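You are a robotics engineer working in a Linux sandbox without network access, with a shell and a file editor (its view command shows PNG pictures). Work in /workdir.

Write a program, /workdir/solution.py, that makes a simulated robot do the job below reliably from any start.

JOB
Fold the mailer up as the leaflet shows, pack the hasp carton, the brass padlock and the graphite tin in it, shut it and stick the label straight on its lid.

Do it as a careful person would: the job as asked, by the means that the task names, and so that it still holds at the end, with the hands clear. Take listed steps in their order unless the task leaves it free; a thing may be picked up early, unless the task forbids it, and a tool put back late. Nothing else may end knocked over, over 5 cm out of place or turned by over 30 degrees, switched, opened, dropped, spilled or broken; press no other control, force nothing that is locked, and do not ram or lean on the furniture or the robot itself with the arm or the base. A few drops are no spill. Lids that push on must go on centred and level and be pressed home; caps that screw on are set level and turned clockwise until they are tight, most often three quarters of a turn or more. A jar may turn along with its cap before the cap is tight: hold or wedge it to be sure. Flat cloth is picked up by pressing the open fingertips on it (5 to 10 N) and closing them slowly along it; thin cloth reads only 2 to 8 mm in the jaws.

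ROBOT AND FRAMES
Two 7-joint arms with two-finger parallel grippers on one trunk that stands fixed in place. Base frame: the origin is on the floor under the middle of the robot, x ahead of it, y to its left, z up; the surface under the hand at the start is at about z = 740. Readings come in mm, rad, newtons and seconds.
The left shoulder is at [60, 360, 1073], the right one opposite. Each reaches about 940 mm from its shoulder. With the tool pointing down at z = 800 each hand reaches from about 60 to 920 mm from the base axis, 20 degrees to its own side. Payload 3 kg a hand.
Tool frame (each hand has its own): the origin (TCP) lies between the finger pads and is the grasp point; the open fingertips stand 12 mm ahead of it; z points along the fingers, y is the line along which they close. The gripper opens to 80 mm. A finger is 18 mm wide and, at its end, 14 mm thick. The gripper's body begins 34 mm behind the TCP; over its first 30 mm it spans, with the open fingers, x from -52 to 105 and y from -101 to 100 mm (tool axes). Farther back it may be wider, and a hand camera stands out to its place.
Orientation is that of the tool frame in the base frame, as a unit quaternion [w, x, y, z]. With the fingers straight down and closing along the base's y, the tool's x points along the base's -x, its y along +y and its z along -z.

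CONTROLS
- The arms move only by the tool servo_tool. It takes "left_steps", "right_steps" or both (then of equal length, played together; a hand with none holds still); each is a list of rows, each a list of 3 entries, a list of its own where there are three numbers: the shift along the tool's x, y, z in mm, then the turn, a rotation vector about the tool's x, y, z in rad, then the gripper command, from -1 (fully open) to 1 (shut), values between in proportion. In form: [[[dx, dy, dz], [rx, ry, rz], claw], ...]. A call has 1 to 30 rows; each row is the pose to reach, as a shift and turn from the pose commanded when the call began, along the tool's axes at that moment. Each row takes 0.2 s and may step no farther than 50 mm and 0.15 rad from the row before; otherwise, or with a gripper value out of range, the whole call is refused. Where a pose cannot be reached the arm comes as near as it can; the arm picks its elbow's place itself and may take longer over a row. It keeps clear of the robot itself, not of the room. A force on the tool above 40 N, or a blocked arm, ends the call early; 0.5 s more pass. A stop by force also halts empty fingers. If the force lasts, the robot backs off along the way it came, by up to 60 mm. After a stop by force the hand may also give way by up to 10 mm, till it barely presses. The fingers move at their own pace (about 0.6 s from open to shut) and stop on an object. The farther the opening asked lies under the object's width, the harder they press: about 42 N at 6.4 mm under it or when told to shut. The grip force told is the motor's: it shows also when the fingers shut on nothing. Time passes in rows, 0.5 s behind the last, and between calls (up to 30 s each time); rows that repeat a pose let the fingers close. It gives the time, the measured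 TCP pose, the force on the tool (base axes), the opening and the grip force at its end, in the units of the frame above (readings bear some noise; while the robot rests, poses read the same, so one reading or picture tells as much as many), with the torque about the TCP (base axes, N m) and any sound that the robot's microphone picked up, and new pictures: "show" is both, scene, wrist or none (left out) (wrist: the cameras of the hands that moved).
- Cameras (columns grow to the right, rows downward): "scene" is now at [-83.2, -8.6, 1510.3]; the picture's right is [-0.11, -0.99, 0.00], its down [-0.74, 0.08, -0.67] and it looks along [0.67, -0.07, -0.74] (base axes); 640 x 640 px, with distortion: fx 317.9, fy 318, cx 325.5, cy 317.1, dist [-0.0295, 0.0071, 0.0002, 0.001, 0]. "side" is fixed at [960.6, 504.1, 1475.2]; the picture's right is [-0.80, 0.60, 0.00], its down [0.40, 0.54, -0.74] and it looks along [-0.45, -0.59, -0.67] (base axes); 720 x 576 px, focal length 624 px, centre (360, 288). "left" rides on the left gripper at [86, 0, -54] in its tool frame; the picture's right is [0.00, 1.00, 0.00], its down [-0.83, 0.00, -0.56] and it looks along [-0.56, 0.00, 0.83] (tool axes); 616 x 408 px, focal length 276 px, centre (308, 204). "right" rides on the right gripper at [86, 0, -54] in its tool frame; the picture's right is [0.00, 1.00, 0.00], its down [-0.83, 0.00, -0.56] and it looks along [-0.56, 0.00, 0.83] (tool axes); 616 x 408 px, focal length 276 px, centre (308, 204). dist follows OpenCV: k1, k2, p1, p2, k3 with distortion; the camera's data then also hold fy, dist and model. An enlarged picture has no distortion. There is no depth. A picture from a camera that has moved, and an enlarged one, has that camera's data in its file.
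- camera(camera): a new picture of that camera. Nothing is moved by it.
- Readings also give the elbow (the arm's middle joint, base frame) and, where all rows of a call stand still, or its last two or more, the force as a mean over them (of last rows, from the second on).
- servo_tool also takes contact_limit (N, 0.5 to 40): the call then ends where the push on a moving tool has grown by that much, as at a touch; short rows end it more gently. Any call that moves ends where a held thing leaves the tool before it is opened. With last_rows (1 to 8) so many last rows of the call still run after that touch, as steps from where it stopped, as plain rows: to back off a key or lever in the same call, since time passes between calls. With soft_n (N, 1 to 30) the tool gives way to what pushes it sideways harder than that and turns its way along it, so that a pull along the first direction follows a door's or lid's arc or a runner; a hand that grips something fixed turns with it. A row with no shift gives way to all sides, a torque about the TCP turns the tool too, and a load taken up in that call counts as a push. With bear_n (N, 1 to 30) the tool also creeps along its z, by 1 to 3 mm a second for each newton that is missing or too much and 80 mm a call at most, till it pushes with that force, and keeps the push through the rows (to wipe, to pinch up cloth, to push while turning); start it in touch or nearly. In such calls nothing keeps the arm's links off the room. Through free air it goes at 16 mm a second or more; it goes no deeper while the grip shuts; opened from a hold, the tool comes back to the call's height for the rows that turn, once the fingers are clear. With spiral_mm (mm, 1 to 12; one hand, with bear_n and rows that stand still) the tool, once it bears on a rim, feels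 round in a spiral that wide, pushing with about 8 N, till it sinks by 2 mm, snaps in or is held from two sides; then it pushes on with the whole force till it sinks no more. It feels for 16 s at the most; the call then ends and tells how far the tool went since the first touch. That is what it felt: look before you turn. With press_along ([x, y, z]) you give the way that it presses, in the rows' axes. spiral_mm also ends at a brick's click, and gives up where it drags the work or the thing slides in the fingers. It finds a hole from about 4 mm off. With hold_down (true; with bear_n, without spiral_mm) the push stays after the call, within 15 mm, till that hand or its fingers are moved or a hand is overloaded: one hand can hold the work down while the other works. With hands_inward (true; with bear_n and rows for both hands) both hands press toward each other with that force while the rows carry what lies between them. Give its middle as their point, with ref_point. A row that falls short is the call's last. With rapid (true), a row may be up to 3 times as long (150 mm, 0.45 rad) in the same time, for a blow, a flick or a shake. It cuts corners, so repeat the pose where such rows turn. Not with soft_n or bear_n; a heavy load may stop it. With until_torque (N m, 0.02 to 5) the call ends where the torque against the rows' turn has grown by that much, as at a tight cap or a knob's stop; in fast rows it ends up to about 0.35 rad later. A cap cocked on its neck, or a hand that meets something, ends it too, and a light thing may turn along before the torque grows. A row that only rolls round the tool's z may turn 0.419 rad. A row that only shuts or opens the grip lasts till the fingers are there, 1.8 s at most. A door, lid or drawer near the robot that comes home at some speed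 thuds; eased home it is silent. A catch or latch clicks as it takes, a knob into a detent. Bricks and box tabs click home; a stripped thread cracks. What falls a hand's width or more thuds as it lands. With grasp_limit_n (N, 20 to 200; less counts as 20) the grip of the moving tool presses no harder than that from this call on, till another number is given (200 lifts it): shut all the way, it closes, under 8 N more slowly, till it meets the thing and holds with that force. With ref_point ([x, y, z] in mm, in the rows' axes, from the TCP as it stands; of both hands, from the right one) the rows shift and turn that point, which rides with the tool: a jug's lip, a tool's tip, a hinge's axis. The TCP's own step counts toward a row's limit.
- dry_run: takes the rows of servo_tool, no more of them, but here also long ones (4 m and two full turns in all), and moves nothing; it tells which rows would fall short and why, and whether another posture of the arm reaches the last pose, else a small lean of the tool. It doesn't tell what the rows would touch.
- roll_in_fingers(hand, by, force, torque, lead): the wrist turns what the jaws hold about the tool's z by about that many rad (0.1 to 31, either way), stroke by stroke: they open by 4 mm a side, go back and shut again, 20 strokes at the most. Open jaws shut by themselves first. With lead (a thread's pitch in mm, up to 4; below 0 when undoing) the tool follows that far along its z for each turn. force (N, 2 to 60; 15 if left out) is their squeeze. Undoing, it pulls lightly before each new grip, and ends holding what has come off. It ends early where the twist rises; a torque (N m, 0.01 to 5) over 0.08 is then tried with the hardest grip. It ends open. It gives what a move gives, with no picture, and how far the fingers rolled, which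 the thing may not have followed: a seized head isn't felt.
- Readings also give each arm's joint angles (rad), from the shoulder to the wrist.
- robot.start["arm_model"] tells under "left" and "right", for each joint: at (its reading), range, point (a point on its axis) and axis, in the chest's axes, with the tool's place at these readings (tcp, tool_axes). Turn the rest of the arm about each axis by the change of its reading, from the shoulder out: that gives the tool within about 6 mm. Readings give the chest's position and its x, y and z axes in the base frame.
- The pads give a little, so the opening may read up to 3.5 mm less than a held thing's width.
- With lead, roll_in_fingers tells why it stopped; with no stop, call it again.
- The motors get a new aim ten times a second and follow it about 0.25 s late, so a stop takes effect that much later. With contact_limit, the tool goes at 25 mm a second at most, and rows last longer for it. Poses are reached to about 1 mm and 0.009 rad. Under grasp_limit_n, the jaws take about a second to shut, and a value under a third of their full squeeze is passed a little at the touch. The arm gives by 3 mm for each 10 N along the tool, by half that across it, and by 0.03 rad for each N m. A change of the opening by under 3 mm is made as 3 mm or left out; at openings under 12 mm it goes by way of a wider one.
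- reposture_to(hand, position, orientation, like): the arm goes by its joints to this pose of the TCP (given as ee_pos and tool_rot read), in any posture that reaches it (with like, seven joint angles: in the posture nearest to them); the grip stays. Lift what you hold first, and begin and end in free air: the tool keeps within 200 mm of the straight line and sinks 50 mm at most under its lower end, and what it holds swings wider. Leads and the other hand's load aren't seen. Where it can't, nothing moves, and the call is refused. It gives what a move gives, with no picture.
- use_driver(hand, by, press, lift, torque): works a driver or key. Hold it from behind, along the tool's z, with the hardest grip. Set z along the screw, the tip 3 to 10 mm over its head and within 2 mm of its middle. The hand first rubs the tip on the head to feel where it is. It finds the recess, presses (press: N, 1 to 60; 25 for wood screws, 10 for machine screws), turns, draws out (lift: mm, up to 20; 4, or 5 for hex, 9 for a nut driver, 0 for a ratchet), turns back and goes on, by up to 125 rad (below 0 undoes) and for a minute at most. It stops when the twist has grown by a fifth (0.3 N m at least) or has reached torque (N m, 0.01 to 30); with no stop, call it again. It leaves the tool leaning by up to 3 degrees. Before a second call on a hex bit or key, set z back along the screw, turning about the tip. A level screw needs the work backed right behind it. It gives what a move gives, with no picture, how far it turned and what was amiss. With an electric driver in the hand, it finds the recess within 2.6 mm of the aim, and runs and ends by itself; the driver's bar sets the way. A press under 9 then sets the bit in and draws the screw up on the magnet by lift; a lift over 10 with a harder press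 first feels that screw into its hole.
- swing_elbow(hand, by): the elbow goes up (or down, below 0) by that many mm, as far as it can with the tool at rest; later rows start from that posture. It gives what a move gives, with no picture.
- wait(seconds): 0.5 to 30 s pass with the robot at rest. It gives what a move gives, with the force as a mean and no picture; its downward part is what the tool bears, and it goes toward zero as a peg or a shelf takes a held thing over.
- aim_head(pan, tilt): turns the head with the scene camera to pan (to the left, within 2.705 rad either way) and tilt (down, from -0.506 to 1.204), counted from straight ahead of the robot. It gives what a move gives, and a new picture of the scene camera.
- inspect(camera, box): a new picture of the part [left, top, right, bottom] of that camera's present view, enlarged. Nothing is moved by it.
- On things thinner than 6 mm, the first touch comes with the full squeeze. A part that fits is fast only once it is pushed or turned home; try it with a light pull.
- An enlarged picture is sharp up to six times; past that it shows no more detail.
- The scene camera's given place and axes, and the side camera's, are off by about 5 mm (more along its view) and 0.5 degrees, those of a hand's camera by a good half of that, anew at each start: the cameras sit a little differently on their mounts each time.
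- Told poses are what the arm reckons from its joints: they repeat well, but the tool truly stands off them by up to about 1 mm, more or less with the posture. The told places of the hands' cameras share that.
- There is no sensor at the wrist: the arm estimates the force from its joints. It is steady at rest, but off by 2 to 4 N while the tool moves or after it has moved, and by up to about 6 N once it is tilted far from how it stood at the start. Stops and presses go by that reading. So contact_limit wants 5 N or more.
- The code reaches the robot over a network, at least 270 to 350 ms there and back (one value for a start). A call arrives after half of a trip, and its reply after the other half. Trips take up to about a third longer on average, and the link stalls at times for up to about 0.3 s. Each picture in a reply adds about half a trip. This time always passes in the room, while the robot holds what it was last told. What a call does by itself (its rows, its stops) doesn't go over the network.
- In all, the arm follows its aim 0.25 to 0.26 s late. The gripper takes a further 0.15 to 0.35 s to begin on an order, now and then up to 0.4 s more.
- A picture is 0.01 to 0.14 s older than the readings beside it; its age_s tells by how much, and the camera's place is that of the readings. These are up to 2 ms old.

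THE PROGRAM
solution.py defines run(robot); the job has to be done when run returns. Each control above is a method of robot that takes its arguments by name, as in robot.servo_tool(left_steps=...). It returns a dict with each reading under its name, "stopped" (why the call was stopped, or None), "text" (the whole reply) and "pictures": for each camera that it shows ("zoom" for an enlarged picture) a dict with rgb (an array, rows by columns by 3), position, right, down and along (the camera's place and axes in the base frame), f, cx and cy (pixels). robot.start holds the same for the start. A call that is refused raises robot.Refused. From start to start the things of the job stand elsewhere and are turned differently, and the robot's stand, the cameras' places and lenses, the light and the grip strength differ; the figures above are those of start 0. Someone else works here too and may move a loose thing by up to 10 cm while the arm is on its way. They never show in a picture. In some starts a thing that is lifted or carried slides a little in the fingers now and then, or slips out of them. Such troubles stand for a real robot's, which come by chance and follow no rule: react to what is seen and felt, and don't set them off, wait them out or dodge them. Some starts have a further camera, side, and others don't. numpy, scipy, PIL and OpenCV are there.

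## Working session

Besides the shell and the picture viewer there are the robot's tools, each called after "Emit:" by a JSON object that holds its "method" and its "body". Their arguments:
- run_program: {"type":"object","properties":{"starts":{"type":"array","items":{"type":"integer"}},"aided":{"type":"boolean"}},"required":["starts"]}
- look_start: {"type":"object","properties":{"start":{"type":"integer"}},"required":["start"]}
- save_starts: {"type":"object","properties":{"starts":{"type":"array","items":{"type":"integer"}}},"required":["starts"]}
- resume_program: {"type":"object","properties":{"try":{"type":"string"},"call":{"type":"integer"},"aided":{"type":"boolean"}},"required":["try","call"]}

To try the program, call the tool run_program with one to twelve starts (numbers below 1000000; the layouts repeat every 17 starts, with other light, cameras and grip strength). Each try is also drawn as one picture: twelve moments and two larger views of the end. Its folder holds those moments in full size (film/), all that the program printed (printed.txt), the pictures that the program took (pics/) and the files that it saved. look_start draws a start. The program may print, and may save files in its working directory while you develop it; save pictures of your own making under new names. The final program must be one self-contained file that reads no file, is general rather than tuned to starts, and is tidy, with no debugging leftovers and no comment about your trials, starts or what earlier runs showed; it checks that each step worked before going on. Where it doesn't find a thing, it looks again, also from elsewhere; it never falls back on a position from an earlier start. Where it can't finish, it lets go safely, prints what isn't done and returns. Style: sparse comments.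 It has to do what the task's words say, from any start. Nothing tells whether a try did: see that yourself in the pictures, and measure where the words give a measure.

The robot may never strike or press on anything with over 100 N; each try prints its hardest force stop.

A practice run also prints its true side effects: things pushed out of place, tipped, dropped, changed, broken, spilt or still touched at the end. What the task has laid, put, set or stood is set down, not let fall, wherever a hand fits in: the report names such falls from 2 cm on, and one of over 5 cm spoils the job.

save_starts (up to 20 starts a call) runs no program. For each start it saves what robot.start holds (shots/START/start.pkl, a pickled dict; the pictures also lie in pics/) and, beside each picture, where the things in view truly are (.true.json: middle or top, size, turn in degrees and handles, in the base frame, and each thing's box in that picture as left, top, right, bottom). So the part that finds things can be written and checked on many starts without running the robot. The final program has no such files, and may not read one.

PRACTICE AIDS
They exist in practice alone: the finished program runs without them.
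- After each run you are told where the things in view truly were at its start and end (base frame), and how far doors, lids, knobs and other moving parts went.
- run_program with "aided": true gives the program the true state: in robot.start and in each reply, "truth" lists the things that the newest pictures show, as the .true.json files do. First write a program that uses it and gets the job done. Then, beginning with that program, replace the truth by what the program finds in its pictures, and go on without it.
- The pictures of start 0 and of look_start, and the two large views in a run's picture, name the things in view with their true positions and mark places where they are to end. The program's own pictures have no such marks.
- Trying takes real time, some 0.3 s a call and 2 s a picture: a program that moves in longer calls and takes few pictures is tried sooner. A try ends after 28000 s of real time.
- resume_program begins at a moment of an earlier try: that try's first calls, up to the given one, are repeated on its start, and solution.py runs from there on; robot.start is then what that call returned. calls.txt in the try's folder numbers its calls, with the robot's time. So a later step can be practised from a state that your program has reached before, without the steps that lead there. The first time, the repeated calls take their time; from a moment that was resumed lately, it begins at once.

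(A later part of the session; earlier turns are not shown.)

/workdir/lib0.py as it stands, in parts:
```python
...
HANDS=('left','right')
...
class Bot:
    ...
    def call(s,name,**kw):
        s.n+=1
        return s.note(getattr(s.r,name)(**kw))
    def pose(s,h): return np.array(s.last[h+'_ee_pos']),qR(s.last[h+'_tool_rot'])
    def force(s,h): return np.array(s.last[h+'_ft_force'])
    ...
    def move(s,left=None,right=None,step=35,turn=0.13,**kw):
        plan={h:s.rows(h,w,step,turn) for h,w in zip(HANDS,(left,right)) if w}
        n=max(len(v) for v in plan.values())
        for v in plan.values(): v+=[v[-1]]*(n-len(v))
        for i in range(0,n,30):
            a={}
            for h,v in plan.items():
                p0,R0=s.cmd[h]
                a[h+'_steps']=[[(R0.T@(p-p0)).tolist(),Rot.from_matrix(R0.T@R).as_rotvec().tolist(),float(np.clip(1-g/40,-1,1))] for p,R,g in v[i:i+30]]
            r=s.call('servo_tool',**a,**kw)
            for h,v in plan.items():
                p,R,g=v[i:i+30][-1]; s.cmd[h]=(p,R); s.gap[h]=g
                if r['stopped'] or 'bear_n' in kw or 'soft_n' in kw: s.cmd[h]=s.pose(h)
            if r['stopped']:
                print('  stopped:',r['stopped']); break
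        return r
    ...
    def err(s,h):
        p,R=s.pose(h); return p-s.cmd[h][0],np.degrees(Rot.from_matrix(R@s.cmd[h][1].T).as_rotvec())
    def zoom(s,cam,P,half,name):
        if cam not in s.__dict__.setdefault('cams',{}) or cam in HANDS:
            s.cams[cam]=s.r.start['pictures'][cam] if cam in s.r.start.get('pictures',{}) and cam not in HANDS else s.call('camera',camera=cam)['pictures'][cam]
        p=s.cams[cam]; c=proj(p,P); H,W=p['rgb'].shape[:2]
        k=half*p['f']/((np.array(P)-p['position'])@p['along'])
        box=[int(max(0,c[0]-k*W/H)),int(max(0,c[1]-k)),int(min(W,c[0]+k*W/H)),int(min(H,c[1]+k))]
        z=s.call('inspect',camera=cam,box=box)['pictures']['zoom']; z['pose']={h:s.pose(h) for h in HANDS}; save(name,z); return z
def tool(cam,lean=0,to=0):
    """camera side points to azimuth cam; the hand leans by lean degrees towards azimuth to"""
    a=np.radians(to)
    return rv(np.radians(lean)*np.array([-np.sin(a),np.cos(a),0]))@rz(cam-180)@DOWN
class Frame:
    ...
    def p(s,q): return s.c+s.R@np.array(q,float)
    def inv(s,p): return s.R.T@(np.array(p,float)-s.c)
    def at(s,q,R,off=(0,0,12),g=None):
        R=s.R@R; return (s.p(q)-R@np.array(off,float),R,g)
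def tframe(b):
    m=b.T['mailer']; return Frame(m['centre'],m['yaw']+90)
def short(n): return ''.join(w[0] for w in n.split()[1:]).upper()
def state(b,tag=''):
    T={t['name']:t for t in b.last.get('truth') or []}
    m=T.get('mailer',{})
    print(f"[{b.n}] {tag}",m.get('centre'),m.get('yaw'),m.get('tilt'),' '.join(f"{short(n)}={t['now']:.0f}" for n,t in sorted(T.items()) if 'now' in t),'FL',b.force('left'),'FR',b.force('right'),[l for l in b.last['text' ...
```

Emit:
{"method": "run_program", "body": {"starts": [3], "aided": true}}

```text
start 3: the program ran to its end; ended at 28 s after 23 calls; force stops 0; side effects: lo box is still touched; picture: runs/006_start3/film.png
truly, at the start (base frame, mm): mailer middle [504.0, -64.0, 741.0], turned -89.0 degrees; hasp carton middle [578.0, 211.0, 757.0], turned -99.0 degrees; mailer inside top [508.0, -64.0, 743.0], turned -89.0 degrees; brass padlock middle [510.0, 227.0, 757.0], turned -18.0 degrees; graphite tin middle [648.0, 196.0, 757.0], turned -102.0 degrees; label middle [571.0, -422.0, 816.0], turned -58.0 degrees; order board middle [578.0, 211.0, 744.0], turned -102.0 degrees; mailer right back ear middle [591.0, -177.0, 741.0], turned to 0.0 degrees (shut 90.0, open 0.0); mailer right lid wing middle [677.0, -163.0, 741.0], turned to 0.0 degrees (shut 90.0, open 0.0); mailer left inner wall middle [500.0, 122.0, 741.0], turned to 0.0 degrees (shut 90.0, open 0.0); label feeder middle [620.0, -391.0, 777.0], turned -58.0 degrees; mailer left back ear middle [586.0, 53.0, 741.0], turned to 0.0 degrees (shut 90.0, open 0.0); mailer left lid wing middle [672.0, 43.0, 741.0], turned to 0.0 degrees (shut 90.0, open 0.0); mailer left wall top middle [501.0, 91.0, 741.0], turned to 0.0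 degrees (shut 90.0, open 0.0); mailer right wall top middle [508.0, -219.0, 741.0], turned to 0.0 degrees (shut 90.0, open 0.0); mailer right inner wall middle [509.0, -251.0, 741.0], turned to 0.0 degrees (shut 90.0, open 0.0)
truly, at the end (base frame, mm): mailer middle [505.0, -63.0, 741.0], turned -89.0 degrees; hasp carton middle [578.0, 211.0, 757.0], turned -99.0 degrees; mailer inside top [509.0, -63.0, 743.0], turned -89.0 degrees; brass padlock middle [510.0, 227.0, 757.0], turned -18.0 degrees; graphite tin middle [648.0, 196.0, 757.0], turned -102.0 degrees; label middle [571.0, -422.0, 816.0], turned -58.0 degrees; mailer right outer wall middle [508.0, -186.0, 742.0], turned to 0.0 degrees (shut 90.0, open 0.0); mailer right back ear middle [592.0, -176.0, 742.0], turned to 0.0 degrees (shut 90.0, open 0.0); mailer right wall top middle [509.0, -218.0, 742.0], turned to -0.0 degrees (shut 90.0, open 0.0); mailer back wall middle [591.0, -61.0, 741.0], turned to 0.0 degrees (shut 90.0, open 0.0); mailer right front ear middle [424.0, -180.0, 742.0], turned to 0.0 degrees (shut 90.0, open 0.0); mailer right inner wall middle [510.0, -250.0, 742.0], turned to -0.0 degrees (shut 90.0, open 0.0); mailer front wall middle [420.0, -65.0, 742.0], turned to 0.0 degrees (shut 90.0, open 0.0); mailer left front ear middle [418.0, 49.0, 742.0], turned to -0.0 degrees (shut 90.0, open 0.0); mailer right lid wing middle [678.0, -162.0, 741.0], turned to 0.0 degrees (shut 90.0, open 0.0); mailer left outer wall middle [502.0, 59.0, 742.0], turned to 0.0 degrees (shut 90.0, open 0.0)
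truly, parts that move: mailer right back ear turns from 90 (shut) to 0 (open) degrees: 0 at the start, 0 to 0 on the way, 0 at the end; mailer right lid wing turns from 90 (shut) to 0 (open) degrees: 0 at the start, 0 to 0 on the way, 0 at the end; mailer left inner wall turns from 90 (shut) to 0 (open) degrees: 0 at the start, 0 to 0 on the way, 0 at the end; mailer left back ear turns from 90 (shut) to 0 (open) degrees: 0 at the start, 0 to 0 on the way, 0 at the end; mailer left lid wing turns from 90 (shut) to 0 (open) degrees: 0 at the start, 0 to 0 on the way, 0 at the end; mailer left wall top turns from 90 (shut) to 0 (open) degrees: 0 at the start, 0 to 0 on the way, 0 at the end; mailer right wall top turns from 90 (shut) to 0 (open) degrees: 0 at the start, 0 to 0 on the way, -0 at the end; mailer right inner wall turns from 90 (shut) to 0 (open) degrees: 0 at the start, 0 to 0 on the way, -0 at the end
-63.0, 741.0] -89.0 0 BW=0 FW=0 LFE=0 LOW=0 RBE=0 RFE=0 RIW=-0 RLW=0 ROW=0 RWT=-0 FL [ 1.  -0.6  0.4] FR [-3.9 -5.1 10.9] 
[9] u-116 [505.0, -63.0, 741.0] -89.0 0 BW=0 FW=0 LFE=0 LOW=0 RBE=0 RFE=0 RIW=-0 RLW=0 ROW=0 RWT=-0 FL [-0.3 -1.2  0. ] FR [-3.8 -4.9 10.9] 
(array([-2.2,  5.5, 93.4]), array([-0. ,  0.1, -0.1]))
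[10] u-115 [505.0, -63.0, 741.0] -89.0 0 BW=0 FW=0 LFE=0 LOW=0 RBE=0 RFE=0 RIW=-0 RLW=0 ROW=0 RWT=-0 FL [ 1.  -1.   0.7] FR [-3.6 -5.1 10.7] 
(array([-2.3,  5.3, 93.7]), array([-0. ,  0.1, -0.1]))
[11] u-114 [505.0, -63.0, 741.0] -89.0 0 BW=0 FW=0 LFE=0 LOW=0 RBE=0 RFE=0 RIW=-0 RLW=0 ROW=0 RWT=-0 FL [0.  0.8 1.6] FR [-3.5 -5.  10.6] 
(array([-1.9,  4.8, 93.9]), array([-0. ,  0.1, -0.1]))
[12] u-113 [505.0, -63.0, 741.0] -89.0 0 BW=0 FW=0 LFE=0 LOW=0 RBE=0 RFE=0 RIW=-0 RLW=0 ROW=0 RWT=-0 FL [-0.8 -0.4 -0.3] FR [-3.6 -5.2 10.6] 
(array([-2.2,  4.7, 93.9]), array([-0. ,  0.1, -0.1]))
[13] u-112 [505.0, -63.0, 741.0] -89.0 0 BW=0 FW=0 LFE=0 LOW=0 RBE=0 RFE=0 RIW=-0 RLW=0 ROW=0 RWT=-0 FL [-3.1 -1.  -1.2] FR [-2.8 -4.5  9.5] 
(array([-1.6,  5.5, 93. ]), array([-0. ,  0.1, -0.1]))
[14] a3 [505.0, -63.0, 741.0] -89.0 0 BW=0 FW=0 LFE=0 LOW=0 RBE=0 RFE=0 RIW=-0 RLW=0 ROW=0 RWT=-0 FL [-2.1 -1.7  1.2] FR [-3.5 -5.1 10.7] 
[15] a6 [505.0, -63.0, 741.0] -89.0 0 BW=0 FW=0 LFE=0 LOW=0 RBE=0 RFE=0 RIW=-0 RLW=0 ROW=0 RWT=-0 FL [ 0.7 -1.3 -0.1] FR [-3.7 -4.9 11. ] 
[16] a10 [505.0, -63.0, 741.0] -89.0 0 BW=0 FW=0 LFE=0 LOW=0 RBE=0 RFE=0 RIW=-0 RLW=0 ROW=0 RWT=-0 FL [-0.6 -0.2 -0.5] FR [-3.  -4.6  9.9] 
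[17] a15 [505.0, -63.0, 741.0] -89.0 0 BW=0 FW=0 LFE=-0 LOW=0 RBE=0 RFE=0 RIW=-0 RLW=0 ROW=0 RWT=-0 FL [-0.7 -1.9  0.3] FR [-3.4 -4.7 10.7] 
[18] a20 [505.0, -63.0, 741.0] -89.0 0 BW=0 FW=0 LFE=-0 LOW=0 RBE=0 RFE=0 RIW=-0 RLW=0 ROW=0 RWT=-0 FL [-0.4 -1.8  0. ] FR [-3.2 -4.7 10.4] 
[19] a30 [505.0, -63.0, 741.0] -89.0 0 BW=0 FW=0 LFE=-0 LOW=0 RBE=0 RFE=0 RIW=-0 RLW=0 ROW=0 RWT=-0 FL [-0.4 -1.8 -0.1] FR [-3.3 -4.8 10.5] 
[20]  [505.0, -63.0, 741.0] -89.0 0 BW=0 FW=0 LFE=-0 LOW=0 RBE=0 RFE=0 RIW=-0 RLW=0 ROW=0 RWT=-0 FL [-0.4 -1.8 -0.1] FR [-3.3 -4.8 10.5] 
[21] rel [505.0, -63.0, 741.0] -89.0 0 BW=0 FW=0 LFE=-0 LOW=0 RBE=0 RFE=0 RIW=-0 RLW=0 ROW=0 RWT=-0 FL [-1.4  0.2  0.8] FR [-2.8 -4.   9.9] 
[22]  [505.0, -63.0, 741.0] -89.0 0 BW=0 FW=0 LFE=-0 LOW=0 RBE=0 RFE=0 RIW=-0 RLW=0 ROW=0 RWT=-0 FL [-1.4  0.2  0.8] FR [-2.8 -4.   9.9] 
[23]  [505.0, -63.0, 741.0] -89.0 0 BW=0 FW=0 LFE=-0 LOW=0 RBE=0 RFE=0 RIW=-0 RLW=0 ROW=0 RWT=-0 FL [-1.4  0.2  0.8] FR [-2.8 -4.   9.9]
```

```bash
cd /workdir; head -12 runs/006_start3/printed.txt | cut -c1-250
```

```text
[2] hold [505.0, -64.0, 741.0] -89.0 0 BW=0 FW=0 LFE=0 L=0 RBE=0 RFE=0 RIW=-0 RLW=0 ROW=0 RWT=-0 FL [-0.1 -0.2  0.5] FR [-3.9 -5.1 10.5] 
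[ 20.5 -66.8  16.5]
[3] over [505.0, -64.0, 741.0] -89.0 0 BW=0 FW=0 LFE=0 LOW=0 RBE=0 RFE=0 RIW=-0 RLW=0 ROW=0 RWT=-0 FL [-0.2 -0.6  0.7] FR [-3.6 -4.1 10.5] 
(array([-1.8,  4.7, 93.3]), array([ 0.1,  0.1, -0.1]))
[4] z3 [505.0, -63.0, 741.0] -89.0 0 BW=0 FW=0 LFE=0 LOW=0 RBE=0 RFE=0 RIW=-0 RLW=0 ROW=0 RWT=-0 FL [-0.7 -0.4  1.3] FR [-3.7 -5.4 11. ] 
(array([-2.2,  5.1, 93.7]), array([-0. ,  0.1, -0.1]))
[5] z2 [505.0, -63.0, 741.0] -89.0 0 BW=0 FW=0 LFE=0 LOW=0 RBE=0 RFE=0 RIW=-0 RLW=0 ROW=0 RWT=-0 FL [-1.3 -1.4  0.1] FR [-3.7 -5.1 10.8] 
(array([-2.1,  5. , 93.7]), array([-0. ,  0.1, -0.1]))
[6] z1 [505.0, -63.0, 741.0] -89.0 0 BW=0 FW=0 LFE=0 LOW=0 RBE=0 RFE=0 RIW=-0 RLW=0 ROW=0 RWT=-0 FL [-0.5  0.2 -0.5] FR [-3.8 -5.1 10.8] 
(array([-2.2,  5.2, 93.8]), array([-0. ,  0.1, -0.1]))
[7] z0 [505.0, -63.0, 741.0] -89.0 0 BW=0 FW=0 LFE=0 LOW=0 RBE=0 RFE=0 RIW=-0 RLW=0 ROW=0 RWT=-0 FL [ 1.  -0.6  0.4] FR [-3.9 -5.1 10.9] 
(array([-2.4,  5.1, 93.8]), array([-0. ,  0.1, -0.1]))
```

View /workdir/runs/006_start3/film.png

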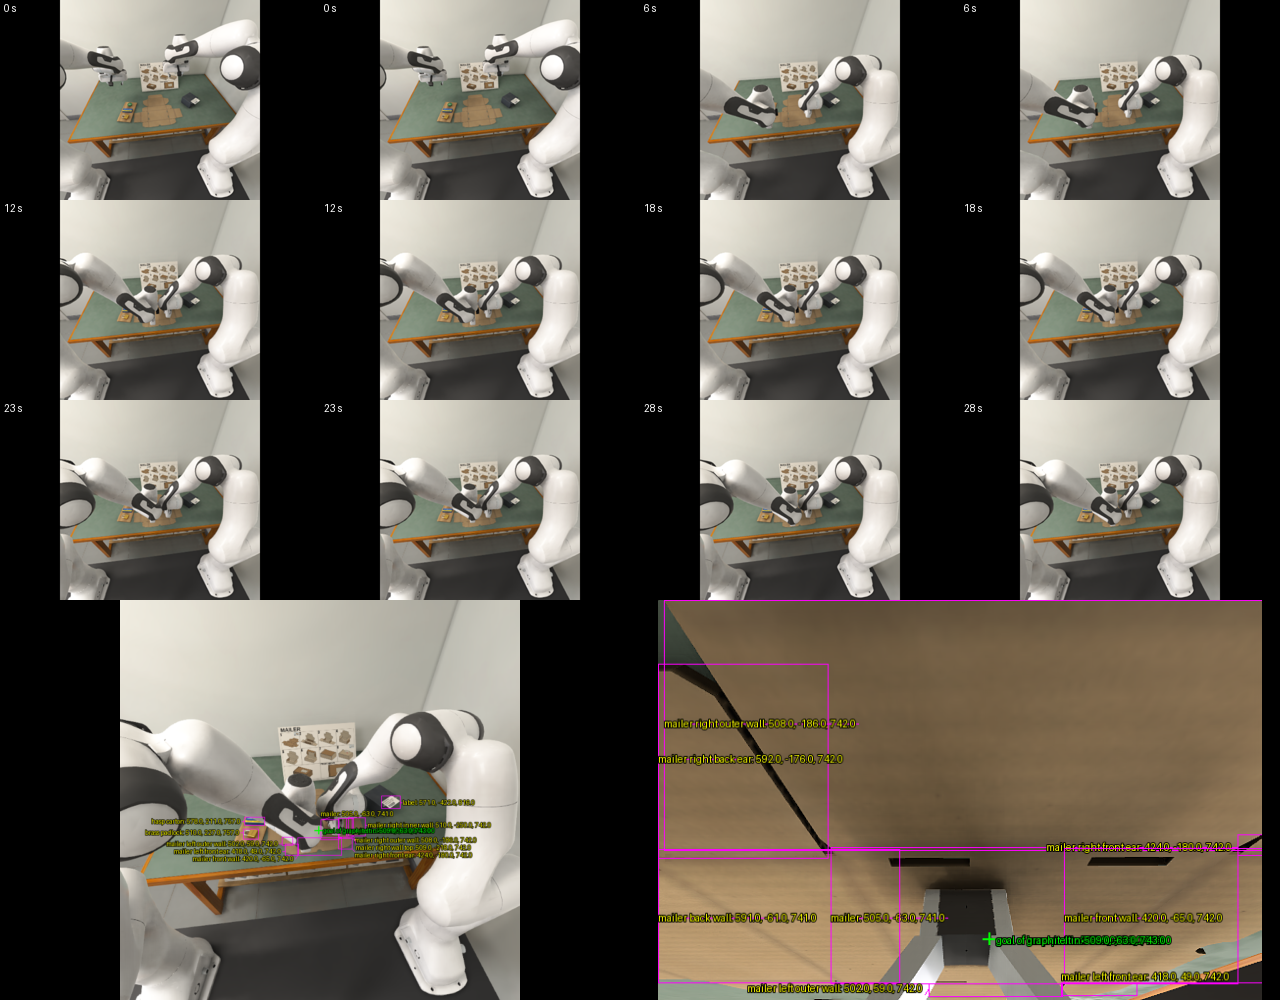

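```bash
cd /workdir; cat >> lib0.py <<'EOF'
def dry(b,left=None,right=None):
    a={}
    for h,w in zip(HANDS,(left,right)):
        if w:
            p0,R0=b.cmd[h]
            a[h+'_steps']=[[(R0.T@(p-p0)).tolist(),Rot.from_matrix(R0.T@R).as_rotvec().tolist(),float(np.clip(1-(b.gap[h] if g is None else g)/40,-1,1))] for p,R,g in w]
    return b.call('dry_run',**a)
EOF
cat > solution.py <<'EOF'
import sys; sys.path.insert(0,'/workdir')
from lib0 import *
def run(robot):
    b=Bot(robot); F=tframe(b)
    RR=tool(-90,12,-90); RL=tool(90,4,180)
    b.move(right=[F.at([20,-65,120],RR,g=0),F.at([20,-65,8],RR)],left=[F.at([-122,200,150],RL,g=80)])
    r=dry(b,left=[F.at([-75,v,8],RL) for v in (200,150,120,100,80,60,40)]); print(r)
    r=b.move(left=[F.at([-75,150,30],RL),F.at([-75,40,30],RL)]); print(r['text'][-900:]); print([k for k in r]); print(b.err('left'))
EOF
```

```text
(no output)
```

Emit:
{"method": "run_program", "body": {"starts": [3]}}

```text
start 3: the program crashed; ended at 0 s after 0 calls; force stops 0; side effects: none; picture: runs/007_start3/film.png
truly, at the start (base frame, mm): mailer middle [504.0, -64.0, 741.0], turned -89.0 degrees; hasp carton middle [578.0, 211.0, 757.0], turned -99.0 degrees; mailer inside top [508.0, -64.0, 743.0], turned -89.0 degrees; brass padlock middle [510.0, 227.0, 757.0], turned -18.0 degrees; graphite tin middle [648.0, 196.0, 757.0], turned -102.0 degrees; label middle [571.0, -422.0, 816.0], turned -58.0 degrees; order board middle [578.0, 211.0, 744.0], turned -102.0 degrees; mailer right back ear middle [591.0, -177.0, 741.0], turned to 0.0 degrees (shut 90.0, open 0.0); mailer right lid wing middle [677.0, -163.0, 741.0], turned to 0.0 degrees (shut 90.0, open 0.0); mailer left inner wall middle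 [500.0, 122.0, 741.0], turned to 0.0 degrees (shut 90.0, open 0.0); label feeder middle [620.0, -391.0, 777.0], turned -58.0 degrees; mailer left back ear middle [586.0, 53.0, 741.0], turned to 0.0 degrees (shut 90.0, open 0.0); mailer left lid wing middle [672.0, 43.0, 741.0], turned to 0.0 degrees (shut 90.0, open 0.0); mailer left wall top middle [501.0, 91.0, 741.0], turned to 0.0 degrees (shut 90.0, open 0.0); mailer right wall top middle [508.0, -219.0, 741.0], turned to 0.0 degrees (shut 90.0, open 0.0); mailer right inner wall middle [509.0, -251.0, 741.0], turned to 0.0 degrees (shut 90.0, open 0.0)
truly, at the end (base frame, mm): mailer middle [504.0, -64.0, 741.0], turned -89.0 degrees; hasp carton middle [578.0, 211.0, 757.0], turned -99.0 degrees; mailer inside top [508.0, -64.0, 743.0], turned -89.0 degrees; brass padlock middle [510.0, 227.0, 757.0], turned -18.0 degrees; graphite tin middle [648.0, 196.0, 757.0], turned -102.0 degrees; label middle [571.0, -422.0, 816.0], turned -58.0 degrees; order board middle [578.0, 211.0, 744.0], turned -102.0 degrees; mailer right back ear middle [591.0, -177.0, 741.0], turned to 0.0 degrees (shut 90.0, open 0.0); mailer right lid wing middle [677.0, -163.0, 741.0], turned to 0.0 degrees (shut 90.0, open 0.0); mailer left inner wall middle [500.0, 122.0, 741.0], turned to 0.0 degrees (shut 90.0, open 0.0); label feeder middle [620.0, -391.0, 777.0], turned -58.0 degrees; mailer left back ear middle [586.0, 53.0, 741.0], turned to 0.0 degrees (shut 90.0, open 0.0); mailer left lid wing middle [672.0, 43.0, 741.0], turned to 0.0 degrees (shut 90.0, open 0.0); mailer left wall top middle [501.0, 91.0, 741.0], turned to 0.0 degrees (shut 90.0, open 0.0); mailer right wall top middle [508.0, -219.0, 741.0], turned to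 0.0 degrees (shut 90.0, open 0.0); mailer right inner wall middle [509.0, -251.0, 741.0], turned to 0.0 degrees (shut 90.0, open 0.0)
truly, parts that move: mailer right back ear turns from 90 (shut) to 0 (open) degrees: 0 at the start, 0 to 0 on the way, 0 at the end; mailer right lid wing turns from 90 (shut) to 0 (open) degrees: 0 at the start, 0 to 0 on the way, 0 at the end; mailer left inner wall turns from 90 (shut) to 0 (open) degrees: 0 at the start, 0 to 0 on the way, 0 at the end; mailer left back ear turns from 90 (shut) to 0 (open) degrees: 0 at the start, 0 to 0 on the way, 0 at the end; mailer left lid wing turns from 90 (shut) to 0 (open) degrees: 0 at the start, 0 to 0 on the way, 0 at the end; mailer left wall top turns from 90 (shut) to 0 (open) degrees: 0 at the start, 0 to 0 on the way, 0 at the end; mailer right wall top turns from 90 (shut) to 0 (open) degrees: 0 at the start, 0 to 0 on the way, 0 at the end; mailer right inner wall turns from 90 (shut) to 0 (open) degrees: 0 at the start, 0 to 0 on the way, 0 at the end
Traceback (most recent call last):
  File "solution.py", line 4, in run
    b=Bot(robot); F=tframe(b)
                    ~~~~~~^^^
  File "/workdir/lib0.py", line 80, in tframe
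    m=b.T['mailer']; return Frame(m['centre'],m['yaw']+90)
      ~~~^^^^^^^^^^
KeyError: 'mailer'
```

Emit:
{"method": "run_program", "body": {"starts": [3], "aided": true}}

```text
start 3: the program ran to its end; ended at 7 s after 3 calls; force stops 0; side effects: none; picture: runs/008_start3/film.png
truly, at the start (base frame, mm): mailer middle [504.0, -64.0, 741.0], turned -89.0 degrees; hasp carton middle [578.0, 211.0, 757.0], turned -99.0 degrees; mailer inside top [508.0, -64.0, 743.0], turned -89.0 degrees; brass padlock middle [510.0, 227.0, 757.0], turned -18.0 degrees; graphite tin middle [648.0, 196.0, 757.0], turned -102.0 degrees; label middle [571.0, -422.0, 816.0], turned -58.0 degrees; order board middle [578.0, 211.0, 744.0], turned -102.0 degrees; mailer right back ear middle [591.0, -177.0, 741.0], turned to 0.0 degrees (shut 90.0, open 0.0); mailer right lid wing middle [677.0, -163.0, 741.0], turned to 0.0 degrees (shut 90.0, open 0.0); mailer left inner wall middle [500.0, 122.0, 741.0], turned to 0.0 degrees (shut 90.0, open 0.0); label feeder middle [620.0, -391.0, 777.0], turned -58.0 degrees; mailer left back ear middle [586.0, 53.0, 741.0], turned to 0.0 degrees (shut 90.0, open 0.0); mailer left lid wing middle [672.0, 43.0, 741.0], turned to 0.0 degrees (shut 90.0, open 0.0); mailer left wall top middle [501.0, 91.0, 741.0], turned to 0.0 degrees (shut 90.0, open 0.0); mailer right wall top middle [508.0, -219.0, 741.0], turned to 0.0 degrees (shut 90.0, open 0.0); mailer right inner wall middle [509.0, -251.0, 741.0], turned to 0.0 degrees (shut 90.0, open 0.0)
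truly, at the end (base frame, mm): mailer middle [504.0, -64.0, 741.0], turned -89.0 degrees; hasp carton middle [578.0, 211.0, 757.0], turned -99.0 degrees; mailer inside top [508.0, -64.0, 743.0], turned -89.0 degrees; brass padlock middle [510.0, 227.0, 757.0], turned -18.0 degrees; graphite tin middle [648.0, 196.0, 757.0], turned -102.0 degrees; label middle [571.0, -422.0, 816.0], turned -58.0 degrees; mailer right outer wall middle [507.0, -187.0, 741.0], turned to -0.0 degrees (shut 90.0, open 0.0); mailer front wall middle [419.0, -66.0, 741.0], turned to 0.0 degrees (shut 90.0, open 0.0); mailer left front ear middle [417.0, 48.0, 741.0], turned to -0.0 degrees (shut 90.0, open 0.0); mailer right back ear middle [591.0, -177.0, 741.0], turned to 0.0 degrees (shut 90.0, open 0.0); mailer right wall top middle [508.0, -219.0, 741.0], turned to 0.0 degrees (shut 90.0, open 0.0); mailer back wall middle [590.0, -62.0, 741.0], turned to -0.0 degrees (shut 90.0, open 0.0); mailer left outer wall middle [501.0, 58.0, 741.0], turned to -0.0 degrees (shut 90.0, open 0.0); mailer right front ear middle [423.0, -181.0, 741.0], turned to -0.0 degrees (shut 90.0, open 0.0); mailer right inner wall middle [509.0, -251.0, 741.0], turned to 0.0 degrees (shut 90.0, open 0.0); mailer left wall top middle [501.0, 91.0, 741.0], turned to 0.0 degrees (shut 90.0, open 0.0)
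truly, parts that move: mailer right back ear turns from 90 (shut) to 0 (open) degrees: 0 at the start, 0 to 0 on the way, 0 at the end; mailer right lid wing turns from 90 (shut) to 0 (open) degrees: 0 at the start, 0 to 0 on the way, 0 at the end; mailer left inner wall turns from 90 (shut) to 0 (open) degrees: 0 at the start, 0 to 0 on the way, 0 at the end; mailer left back ear turns from 90 (shut) to 0 (open) degrees: 0 at the start, 0 to 0 on the way, 0 at the end; mailer left lid wing turns from 90 (shut) to 0 (open) degrees: 0 at the start, 0 to 0 on the way, 0 at the end; mailer left wall top turns from 90 (shut) to 0 (open) degrees: 0 at the start, 0 to 0 on the way, 0 at the end; mailer right wall top turns from 90 (shut) to 0 (open) degrees: 0 at the start, 0 to 0 on the way, 0 at the end; mailer right inner wall turns from 90 (shut) to 0 (open) degrees: 0 at the start, 0 to 0 on the way, 0 at the end
0]}, {'name': 'mailer right inner wall', 'centre': [509.0, -251.0, 741.0], 'handles': [[510.0, -272.0, 741.0]], 'moves': 'turns', 'axis': [-1.0, -0.02, 0.0], 'pivot': [508.0, -222.0, 741.0], 'now': 0.0, 'shut_open': [90.0, 0.0]}, {'name': 'mailer front wall', 'centre': [419.0, -66.0, 741.0], 'moves': 'turns', 'axis': [-0.02, 1.0, 0.0], 'pivot': [448.0, -66.0, 741.0], 'now': 0.0, 'shut_open': [90.0, 0.0]}, {'name': 'mailer right lid wing', 'centre': [677.0, -163.0, 741.0], 'handles': [[690.0, -183.0, 741.0]], 'moves': 'turns', 'axis': [-1.0, -0.02, 0.0], 'pivot': [674.0, -142.0, 741.0], 'now': 0.0, 'shut_open': [90.0, 0.0]}, {'name': 'mailer lid', 'centre': [674.0, -60.0, 741.0], 'moves': 'turns', 'axis': [0.02, -1.0, 0.0], 'pivot': [619.0, -61.0, 741.0], 'now': -0.0, 'shut_open': [90.0, 0.0]}, {'name': 'mailer left front ear', 'centre': [417.0, 48.0, 741.0], 'handles':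 [[421.0, 68.0, 741.0]], 'moves': 'turns', 'axis': [1.0, 0.02, 0.0], 'pivot': [416.0, 23.0, 741.0], 'now': -0.0, 'shut_open': [90.0, 0.0]}], 'pictures': {}}
.7, 0.713, 0.026]
left_ft_force: [-0.8, 0.1, 0.7]
left_wrist_torque: [0.06, -0.2, -0.08]
left_gripper_width: 79.9
left_grip_force: 0.1
left_joint angles: [0.567, 0.483, 0.187, 2.304, -0.426, 0.337, -0.421]
left_elbow: [236.1, 229.1, 1315.2]
left hand out of reach, approached as far as the arm can: row 8 (row 8: the arm would meet the other arm; short by 13.0 mm and 0.0 rad)
right_ee_pos: [524.7, -131.9, 759.6]
right_tool_rot: [-0.074, 0.709, -0.698, -0.074]
right_ft_force: [-0.3, 0.0, -1.8]
right_wrist_torque: [0.03, -0.05, 0.12]
right_gripper_width: 0.0
right_grip_force: 23.8
right_joint angles: [0.129, 0.546, 0.295, 2.337, 0.22, 0.208, -1.422]
right_elbow: [287.0, -305.9, 1301.9]
left joints allow a turn about the tool's z of: [3.665, -3.491]
chest position: [-0.0, -0.0, 1073.2]
chest axes: [[1.0, -0.0001, 0.0], [0.0001, 1.0, 0.0001], [0.0, -0.0001, 1.0]]
head pan, tilt: [-0.127, 0.77]
['stopped', 'text', 't', 'left_ee_pos', 'left_tool_rot', 'left_ft_force', 'left_wrist_torque', 'left_gripper_width', 'left_grip_force', 'left_joint angles', 'left_elbow', 'left hand out of reach, approached as far as the arm can', 'right_ee_pos', 'right_tool_rot', 'right_ft_force', 'right_wrist_torque', 'right_gripper_width', 'right_grip_force', 'right_joint angles', 'right_elbow', "left joints allow a turn about the tool's z of", 'chest position', 'chest axes', 'head pan, tilt', 'truth', 'pictures']
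(array([-0.6, 12. , -0.3]), array([ 0.1, -0.1,  0.1]))
```

```bash
cd /workdir; head -1 runs/008_start3/printed.txt | cut -c1-900
```

```text
{'stopped': None, 'text': 'left hand would fall short: row 7 (row 7: the arm would meet the other arm; short by 12.0 mm and 0.0 rad; no clear posture reaches the last pose from here; it does with the tool turned by [0.0, -0.262, 0.0] rad about the base axes)', 'left hand would fall short': 'row 7 (row 7: the arm would meet the other arm; short by 12.0 mm and 0.0 rad; no clear posture reaches the last pose from here; it does with the tool turned by [0.0, -0.262, 0.0] rad about the base axes)', 'truth': [{'name': 'mailer', 'centre': [504.0, -64.0, 741.0], 'size': [186.0, 113.0, 3.0], 'yaw': -89.0, 'tilt': 0, 'foot_top_z': [740.0, 743.0]}, {'name': 'hasp carton', 'centre': [578.0, 211.0, 757.0], 'size': [85.0, 36.0, 16.0], 'yaw': -99.0, 'tilt': 0, 'foot_top_z': [749.0, 765.0]}, {'name': 'mailer inside', 'top': [508.0, -64.0, 743.0], 'size': [142.0, 86.0], 'yaw': -89.0}, {'name': 'brass padl
```

```bash
cd /workdir; python3 - <<'EOF'
s=open('lib0.py').read()
s=s.replace("""                if r['stopped'] or 'bear_n' in kw or 'soft_n' in kw: s.cmd[h]=s.pose(h)
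""","""                short=[x for k,x in r.items() if k.startswith(h+' hand out of reach')]
                if short: print('  SHORT',h,short[0][:150])
                if short or r['stopped'] or 'bear_n' in kw or 'soft_n' in kw: s.cmd[h]=s.pose(h)
""")
open('lib0.py','w').write(s)
EOF
cat > solution.py <<'EOF'
import sys; sys.path.insert(0,'/workdir')
from lib0 import *
def run(robot):
    b=Bot(robot); F=tframe(b)
    RR=tool(-90,20,-90); RL=tool(90,4,180)
    b.move(right=[F.at([0,-70,120],RR,g=0),F.at([0,-70,9],RR)],left=[F.at([-122,200,150],RL,g=80)])
    b.move(right=[(None,)]*6,bear_n=12,hold_down=True)
    state(b,'hold'); print(F.inv(b.pose('right')[0]))
    y=(F.R@RL)[:,1]@F.R[:,0]; sg=-np.sign(y); off=(0,sg*40,12); V=70
    b.move(left=[F.at([-122,V,100],RL,off),F.at([-122,V,8],RL,off)]); state(b,'over'); print(b.err('left'))
    for z in (2,1,0):
        b.move(left=[F.at([-122,V,z],RL,off)]); state(b,f'z{z}'); print(b.err('left'))
    b.call('camera',camera='left'); state(b)
    for u in (-115,-113,-112):
        b.move(left=[F.at([u,V,1],RL,off)]); state(b,f'u{u}'); print(b.err('left'))
    for a in (3,6,10,15,20,30):
        t=np.radians(a)
        b.move(left=[F.at([-56.5-55.5*np.cos(t),V,1+55.5*np.sin(t)],RL,off)]); state(b,f'a{a}')
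    b.call('camera',camera='left'); state(b)
    b.move(left=[F.at([-125,V,20],RL,off)]); state(b,'rel')
    b.call('wait',seconds=3); state(b)
    b.zoom('side',F.p([-50,0,30]),150,'s0'); state(b)
EOF
```

```text
(no output)
```

Emit:
{"method": "run_program", "body": {"starts": [3], "aided": true}}

```text
start 3: the program ran to its end; ended at 27 s after 20 calls; force stops 0; side effects: lo box is still touched; picture: runs/009_start3/film.png
truly, at the start (base frame, mm): mailer middle [504.0, -64.0, 741.0], turned -89.0 degrees; hasp carton middle [578.0, 211.0, 757.0], turned -99.0 degrees; mailer inside top [508.0, -64.0, 743.0], turned -89.0 degrees; brass padlock middle [510.0, 227.0, 757.0], turned -18.0 degrees; graphite tin middle [648.0, 196.0, 757.0], turned -102.0 degrees; label middle [571.0, -422.0, 816.0], turned -58.0 degrees; order board middle [578.0, 211.0, 744.0], turned -102.0 degrees; mailer right back ear middle [591.0, -177.0, 741.0], turned to 0.0 degrees (shut 90.0, open 0.0); mailer right lid wing middle [677.0, -163.0, 741.0], turned to 0.0 degrees (shut 90.0, open 0.0); mailer left inner wall middle [500.0, 122.0, 741.0], turned to 0.0 degrees (shut 90.0, open 0.0); label feeder middle [620.0, -391.0, 777.0], turned -58.0 degrees; mailer left back ear middle [586.0, 53.0, 741.0], turned to 0.0 degrees (shut 90.0, open 0.0); mailer left lid wing middle [672.0, 43.0, 741.0], turned to 0.0 degrees (shut 90.0, open 0.0); mailer left wall top middle [501.0, 91.0, 741.0], turned to 0.0 degrees (shut 90.0, open 0.0); mailer right wall top middle [508.0, -219.0, 741.0], turned to 0.0 degrees (shut 90.0, open 0.0); mailer right inner wall middle [509.0, -251.0, 741.0], turned to 0.0 degrees (shut 90.0, open 0.0)
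truly, at the end (base frame, mm): mailer middle [506.0, -63.0, 741.0], turned -89.0 degrees; hasp carton middle [578.0, 211.0, 757.0], turned -99.0 degrees; mailer inside top [510.0, -63.0, 743.0], turned -89.0 degrees; brass padlock middle [510.0, 227.0, 757.0], turned -18.0 degrees; graphite tin middle [648.0, 196.0, 757.0], turned -102.0 degrees; label middle [571.0, -422.0, 816.0], turned -58.0 degrees; mailer right outer wall middle [508.0, -186.0, 742.0], turned to 0.0 degrees (shut 90.0, open 0.0); mailer left front ear middle [420.0, 50.0, 742.0], turned to 0.0 degrees (shut 90.0, open 0.0); mailer front wall middle [421.0, -64.0, 742.0], turned to 0.8 degrees (shut 90.0, open 0.0); mailer right wall top middle [508.0, -218.0, 742.0], turned to -0.0 degrees (shut 90.0, open 0.0); mailer right front ear middle [424.0, -179.0, 742.0], turned to 0.0 degrees (shut 90.0, open 0.0); mailer right back ear middle [592.0, -176.0, 742.0], turned to 0.0 degrees (shut 90.0, open 0.0); mailer left outer wall middle [504.0, 59.0, 741.0], turned to -0.0 degrees (shut 90.0, open 0.0); mailer back wall middle [592.0, -62.0, 741.0], turned to 0.0 degrees (shut 90.0, open 0.0); mailer right inner wall middle [509.0, -250.0, 742.0], turned to -0.0 degrees (shut 90.0, open 0.0); mailer left wall top middle [503.0, 92.0, 741.0], turned to 0.0 degrees (shut 90.0, open 0.0)
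truly, parts that move: mailer right back ear turns from 90 (shut) to 0 (open) degrees: 0 at the start, 0 to 0 on the way, 0 at the end; mailer right lid wing turns from 90 (shut) to 0 (open) degrees: 0 at the start, 0 to 0 on the way, 0 at the end; mailer left inner wall turns from 90 (shut) to 0 (open) degrees: 0 at the start, 0 to 0 on the way, 0 at the end; mailer left back ear turns from 90 (shut) to 0 (open) degrees: 0 at the start, 0 to 0 on the way, 0 at the end; mailer left lid wing turns from 90 (shut) to 0 (open) degrees: 0 at the start, 0 to 0 on the way, 0 at the end; mailer left wall top turns from 90 (shut) to 0 (open) degrees: 0 at the start, 0 to 0 on the way, 0 at the end; mailer right wall top turns from 90 (shut) to 0 (open) degrees: 0 at the start, 0 to 0 on the way, -0 at the end; mailer right inner wall turns from 90 (shut) to 0 (open) degrees: 0 at the start, 0 to 0 on the way, -0 at the end
5.0, -63.0, 741.0] -89.0 0 BW=-0 FW=0 LFE=0 LOW=0 LWT=0 RBE=0 RFE=0 RIW=-0 ROW=0 RWT=-0 FL [-1.8  0.3  1.1] FR [-3.4 -5.1 12.4] 
(array([-0.6, -0. ,  0.2]), array([0. , 0. , 0.1]))
[6] z0 [505.0, -63.0, 741.0] -89.0 0 BW=-0 FW=0 LFE=0 LOW=0 LWT=0 RBE=0 RFE=0 RIW=-0 ROW=0 RWT=-0 FL [-1.4 -0.7  1.9] FR [-3.  -5.2 10.1] 
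(array([-0.9, -0. ,  0.7]), array([-0. ,  0.1, -0. ]))
[7]  [505.0, -63.0, 741.0] -89.0 0 BW=-0 FW=0 LFE=0 LOW=0 LWT=0 RBE=0 RFE=0 RIW=-0 ROW=0 RWT=-0 FL [-1.4 -0.7  1.9] FR [-3.  -5.2 10.1] 
[8] u-115 [505.0, -63.0, 741.0] -89.0 0 BW=-0 FW=0 LFE=0 LOW=0 LWT=0 RBE=0 RFE=0 RIW=-0 ROW=0 RWT=-0 FL [-0.9  0.2  0.6] FR [-2.8 -4.7 10.2] 
(array([-0.6,  0.5,  0. ]), array([-0. ,  0.1,  0.1]))
[9] u-113 [505.0, -63.0, 741.0] -89.0 0 BW=0 FW=0 LFE=0 LOW=0 LWT=0 RBE=0 RFE=0 RIW=-0 ROW=0 RWT=-0 FL [-1.5  0.5  0.2] FR [-3.  -5.2 10.2] 
(array([-1.2,  0.1, -0.1]), array([0. , 0. , 0.1]))
[10] u-112 [505.0, -63.0, 741.0] -89.0 0 BW=0 FW=0 LFE=0 LOW=0 LWT=0 RBE=0 RFE=0 RIW=-0 ROW=0 RWT=-0 FL [-3.8  1.4  0.3] FR [-2.4 -4.8  9.7] 
(array([-1.8,  0.2, -0.1]), array([0. , 0. , 0.1]))
[11] a3 [506.0, -63.0, 741.0] -89.0 0 BW=0 FW=1 LFE=0 LOW=0 LWT=0 RBE=0 RFE=0 RIW=-0 ROW=0 RWT=-0 FL [-1.3 -0.3  0.6] FR [-3.9 -5.5 12.6] 
[12] a6 [506.0, -63.0, 741.0] -89.0 0 BW=-0 FW=1 LFE=0 LOW=0 LWT=0 RBE=0 RFE=0 RIW=-0 ROW=0 RWT=-0 FL [ 0.  -1.  -0.3] FR [-3.  -5.1  9.8] 
[13] a10 [506.0, -63.0, 741.0] -89.0 0 BW=-0 FW=1 LFE=0 LOW=-0 LWT=0 RBE=0 RFE=0 RIW=-0 ROW=0 RWT=-0 FL [-1.4 -1.9 -0.2] FR [-2.7 -5.1  9.6] 
[14] a15 [506.0, -63.0, 741.0] -89.0 0 BW=-0 FW=1 LFE=0 LOW=-0 LWT=0 RBE=0 RFE=0 RIW=-0 ROW=0 RWT=-0 FL [-0.3 -0.9  1.1] FR [-3.4 -5.4 10.4] 
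[15] a20 [506.0, -63.0, 741.0] -89.0 0 BW=-0 FW=1 LFE=0 LOW=-0 LWT=0 RBE=0 RFE=0 RIW=-0 ROW=0 RWT=-0 FL [ 0.8 -1.  -0.2] FR [-2.8 -5.2  9.8] 
[16] a30 [506.0, -63.0, 741.0] -89.0 0 BW=-0 FW=1 LFE=0 LOW=-0 LWT=0 RBE=0 RFE=0 RIW=-0 ROW=0 RWT=-0 FL [-1.5  0.1  1.4] FR [-3.4 -4.9 12.2] 
[17]  [506.0, -63.0, 741.0] -89.0 0 BW=-0 FW=1 LFE=0 LOW=-0 LWT=0 RBE=0 RFE=0 RIW=-0 ROW=0 RWT=-0 FL [-1.5  0.1  1.4] FR [-3.4 -4.9 12.2] 
[18] rel [506.0, -63.0, 741.0] -89.0 0 BW=-0 FW=1 LFE=0 LOW=-0 LWT=0 RBE=0 RFE=0 RIW=-0 ROW=0 RWT=-0 FL [-1.7 -1.4  0.1] FR [-3.  -5.2  9.9] 
[19]  [506.0, -63.0, 741.0] -89.0 0 BW=0 FW=1 LFE=0 LOW=-0 LWT=0 RBE=0 RFE=0 RIW=-0 ROW=0 RWT=-0 FL [-1.7 -1.6  0.2] FR [-3.1 -5.1 10.1] 
[20]  [506.0, -63.0, 741.0] -89.0 0 BW=0 FW=1 LFE=0 LOW=-0 LWT=0 RBE=0 RFE=0 RIW=-0 ROW=0 RWT=-0 FL [-1.7 -1.6  0.2] FR [-3.1 -5.1 10.1]
```

```bash
cd /workdir; head -14 runs/009_start3/printed.txt | cut -c1-250
```

```text
[2] hold [505.0, -64.0, 741.0] -89.0 0 BW=0 FW=0 LFE=0 L=0 RBE=0 RFE=0 RIW=-0 RLW=0 ROW=0 RWT=-0 FL [-0.5 -1.4  0.4] FR [-3.2 -4.9 10. ] 
[  0.2 -72.9  17.2]
[3] over [505.0, -63.0, 741.0] -89.0 0 BW=-0 FW=0 LFE=0 LOW=0 LWT=0 RBE=0 RFE=0 RIW=-0 ROW=0 RWT=-0 FL [0.  0.2 0.4] FR [-3.  -5.3  9.7] 
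(array([-0.3, -0. , -0.1]), array([0. , 0. , 0.1]))
[4] z2 [505.0, -63.0, 741.0] -89.0 0 BW=-0 FW=0 LFE=0 LOW=0 LWT=0 RBE=0 RFE=0 RIW=-0 ROW=0 RWT=-0 FL [-1.  -1.4  0.7] FR [-3.1 -5.  10. ] 
(array([-0.6, -0.2,  0.5]), array([-0. , -0.1,  0.1]))
[5] z1 [505.0, -63.0, 741.0] -89.0 0 BW=-0 FW=0 LFE=0 LOW=0 LWT=0 RBE=0 RFE=0 RIW=-0 ROW=0 RWT=-0 FL [-1.8  0.3  1.1] FR [-3.4 -5.1 12.4] 
(array([-0.6, -0. ,  0.2]), array([0. , 0. , 0.1]))
[6] z0 [505.0, -63.0, 741.0] -89.0 0 BW=-0 FW=0 LFE=0 LOW=0 LWT=0 RBE=0 RFE=0 RIW=-0 ROW=0 RWT=-0 FL [-1.4 -0.7  1.9] FR [-3.  -5.2 10.1] 
(array([-0.9, -0. ,  0.7]), array([-0. ,  0.1, -0. ]))
[7]  [505.0, -63.0, 741.0] -89.0 0 BW=-0 FW=0 LFE=0 LOW=0 LWT=0 RBE=0 RFE=0 RIW=-0 ROW=0 RWT=-0 FL [-1.4 -0.7  1.9] FR [-3.  -5.2 10.1] 
[8] u-115 [505.0, -63.0, 741.0] -89.0 0 BW=-0 FW=0 LFE=0 LOW=0 LWT=0 RBE=0 RFE=0 RIW=-0 ROW=0 RWT=-0 FL [-0.9  0.2  0.6] FR [-2.8 -4.7 10.2] 
(array([-0.6,  0.5,  0. ]), array([-0. ,  0.1,  0.1]))
[9] u-113 [505.0, -63.0, 741.0] -89.0 0 BW=0 FW=0 LFE=0 LOW=0 LWT=0 RBE=0 RFE=0 RIW=-0 ROW=0 RWT=-0 FL [-1.5  0.5  0.2] FR [-3.  -5.2 10.2] 
```

```bash
cd /workdir; cat >> lib0.py <<'EOF'
import sys as _s
def quiet(): _s.stdout=open('log.txt','w',buffering=1)
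def ang(b,n): 
    return [t['now'] for t in b.last['truth'] if short(t['name'])==n and 'now' in t][0] if any(short(t['name'])==n and 'now' in t for t in b.last['truth']) else None
EOF
cat > solution.py <<'EOF'
import sys; sys.path.insert(0,'/workdir')
from lib0 import *
def run(robot):
    quiet()
    b=Bot(robot); F=tframe(b)
    RR=tool(-90,20,-90); RL=tool(90,4,180)
    b.move(right=[F.at([0,-70,120],RR,g=0),F.at([0,-70,9],RR)],left=[F.at([-122,200,150],RL,g=80)])
    b.move(right=[(None,)]*6,bear_n=20)
    state(b,'hold'); print(F.inv(b.pose('right')[0]))
    b.move(right=[F.at([0,-70,1],RR)]); state(b,'hold')
    y=(F.R@RL)[:,1]@F.R[:,0]; sg=-np.sign(y); off=(0,sg*40,12); V=70
    b.move(left=[F.at([-122,V,100],RL,off),F.at([-122,V,8],RL,off)]); b.call('camera',camera='left')
    for tilt,z0,pen,sl in ((4,-0.5,3,0.2),(2.5,-1,4,0.3),(2.5,-1,6,0.5),(7,0,5,0.5)):
        F=tframe(b); RL=tool(90,tilt,180)
        print('trial',tilt,z0,pen,sl)
        b.move(left=[F.at([-122,V,8],RL,off),F.at([-122,V,z0],RL,off)]); print(b.err('left')[0],b.force('left'))
        b.move(left=[F.at([-114.5+pen,V,z0],RL,off)],step=3); print(b.err('left')[0],b.force('left'),b.force('right'),b.T['mailer']['centre'])
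        for dz in (2,4,6,10,15):
            b.move(left=[F.at([-114.5+pen+sl*dz,V,z0+dz],RL,off)],step=1.5); print(dz,ang(b,'FW'),b.err('left')[0],b.force('left'),b.force('right'),b.T['mailer']['centre'],b.last['left_gripper_width'])
        if ang(b,'FW')>8: break
        b.move(left=[F.at([-122,V,15],RL,off)])
    b.call('camera',camera='left'); state(b)
    b.move(left=[F.at([-125,V,20],RL,off)]); state(b,'rel')
EOF
```

```text
(no output)
```

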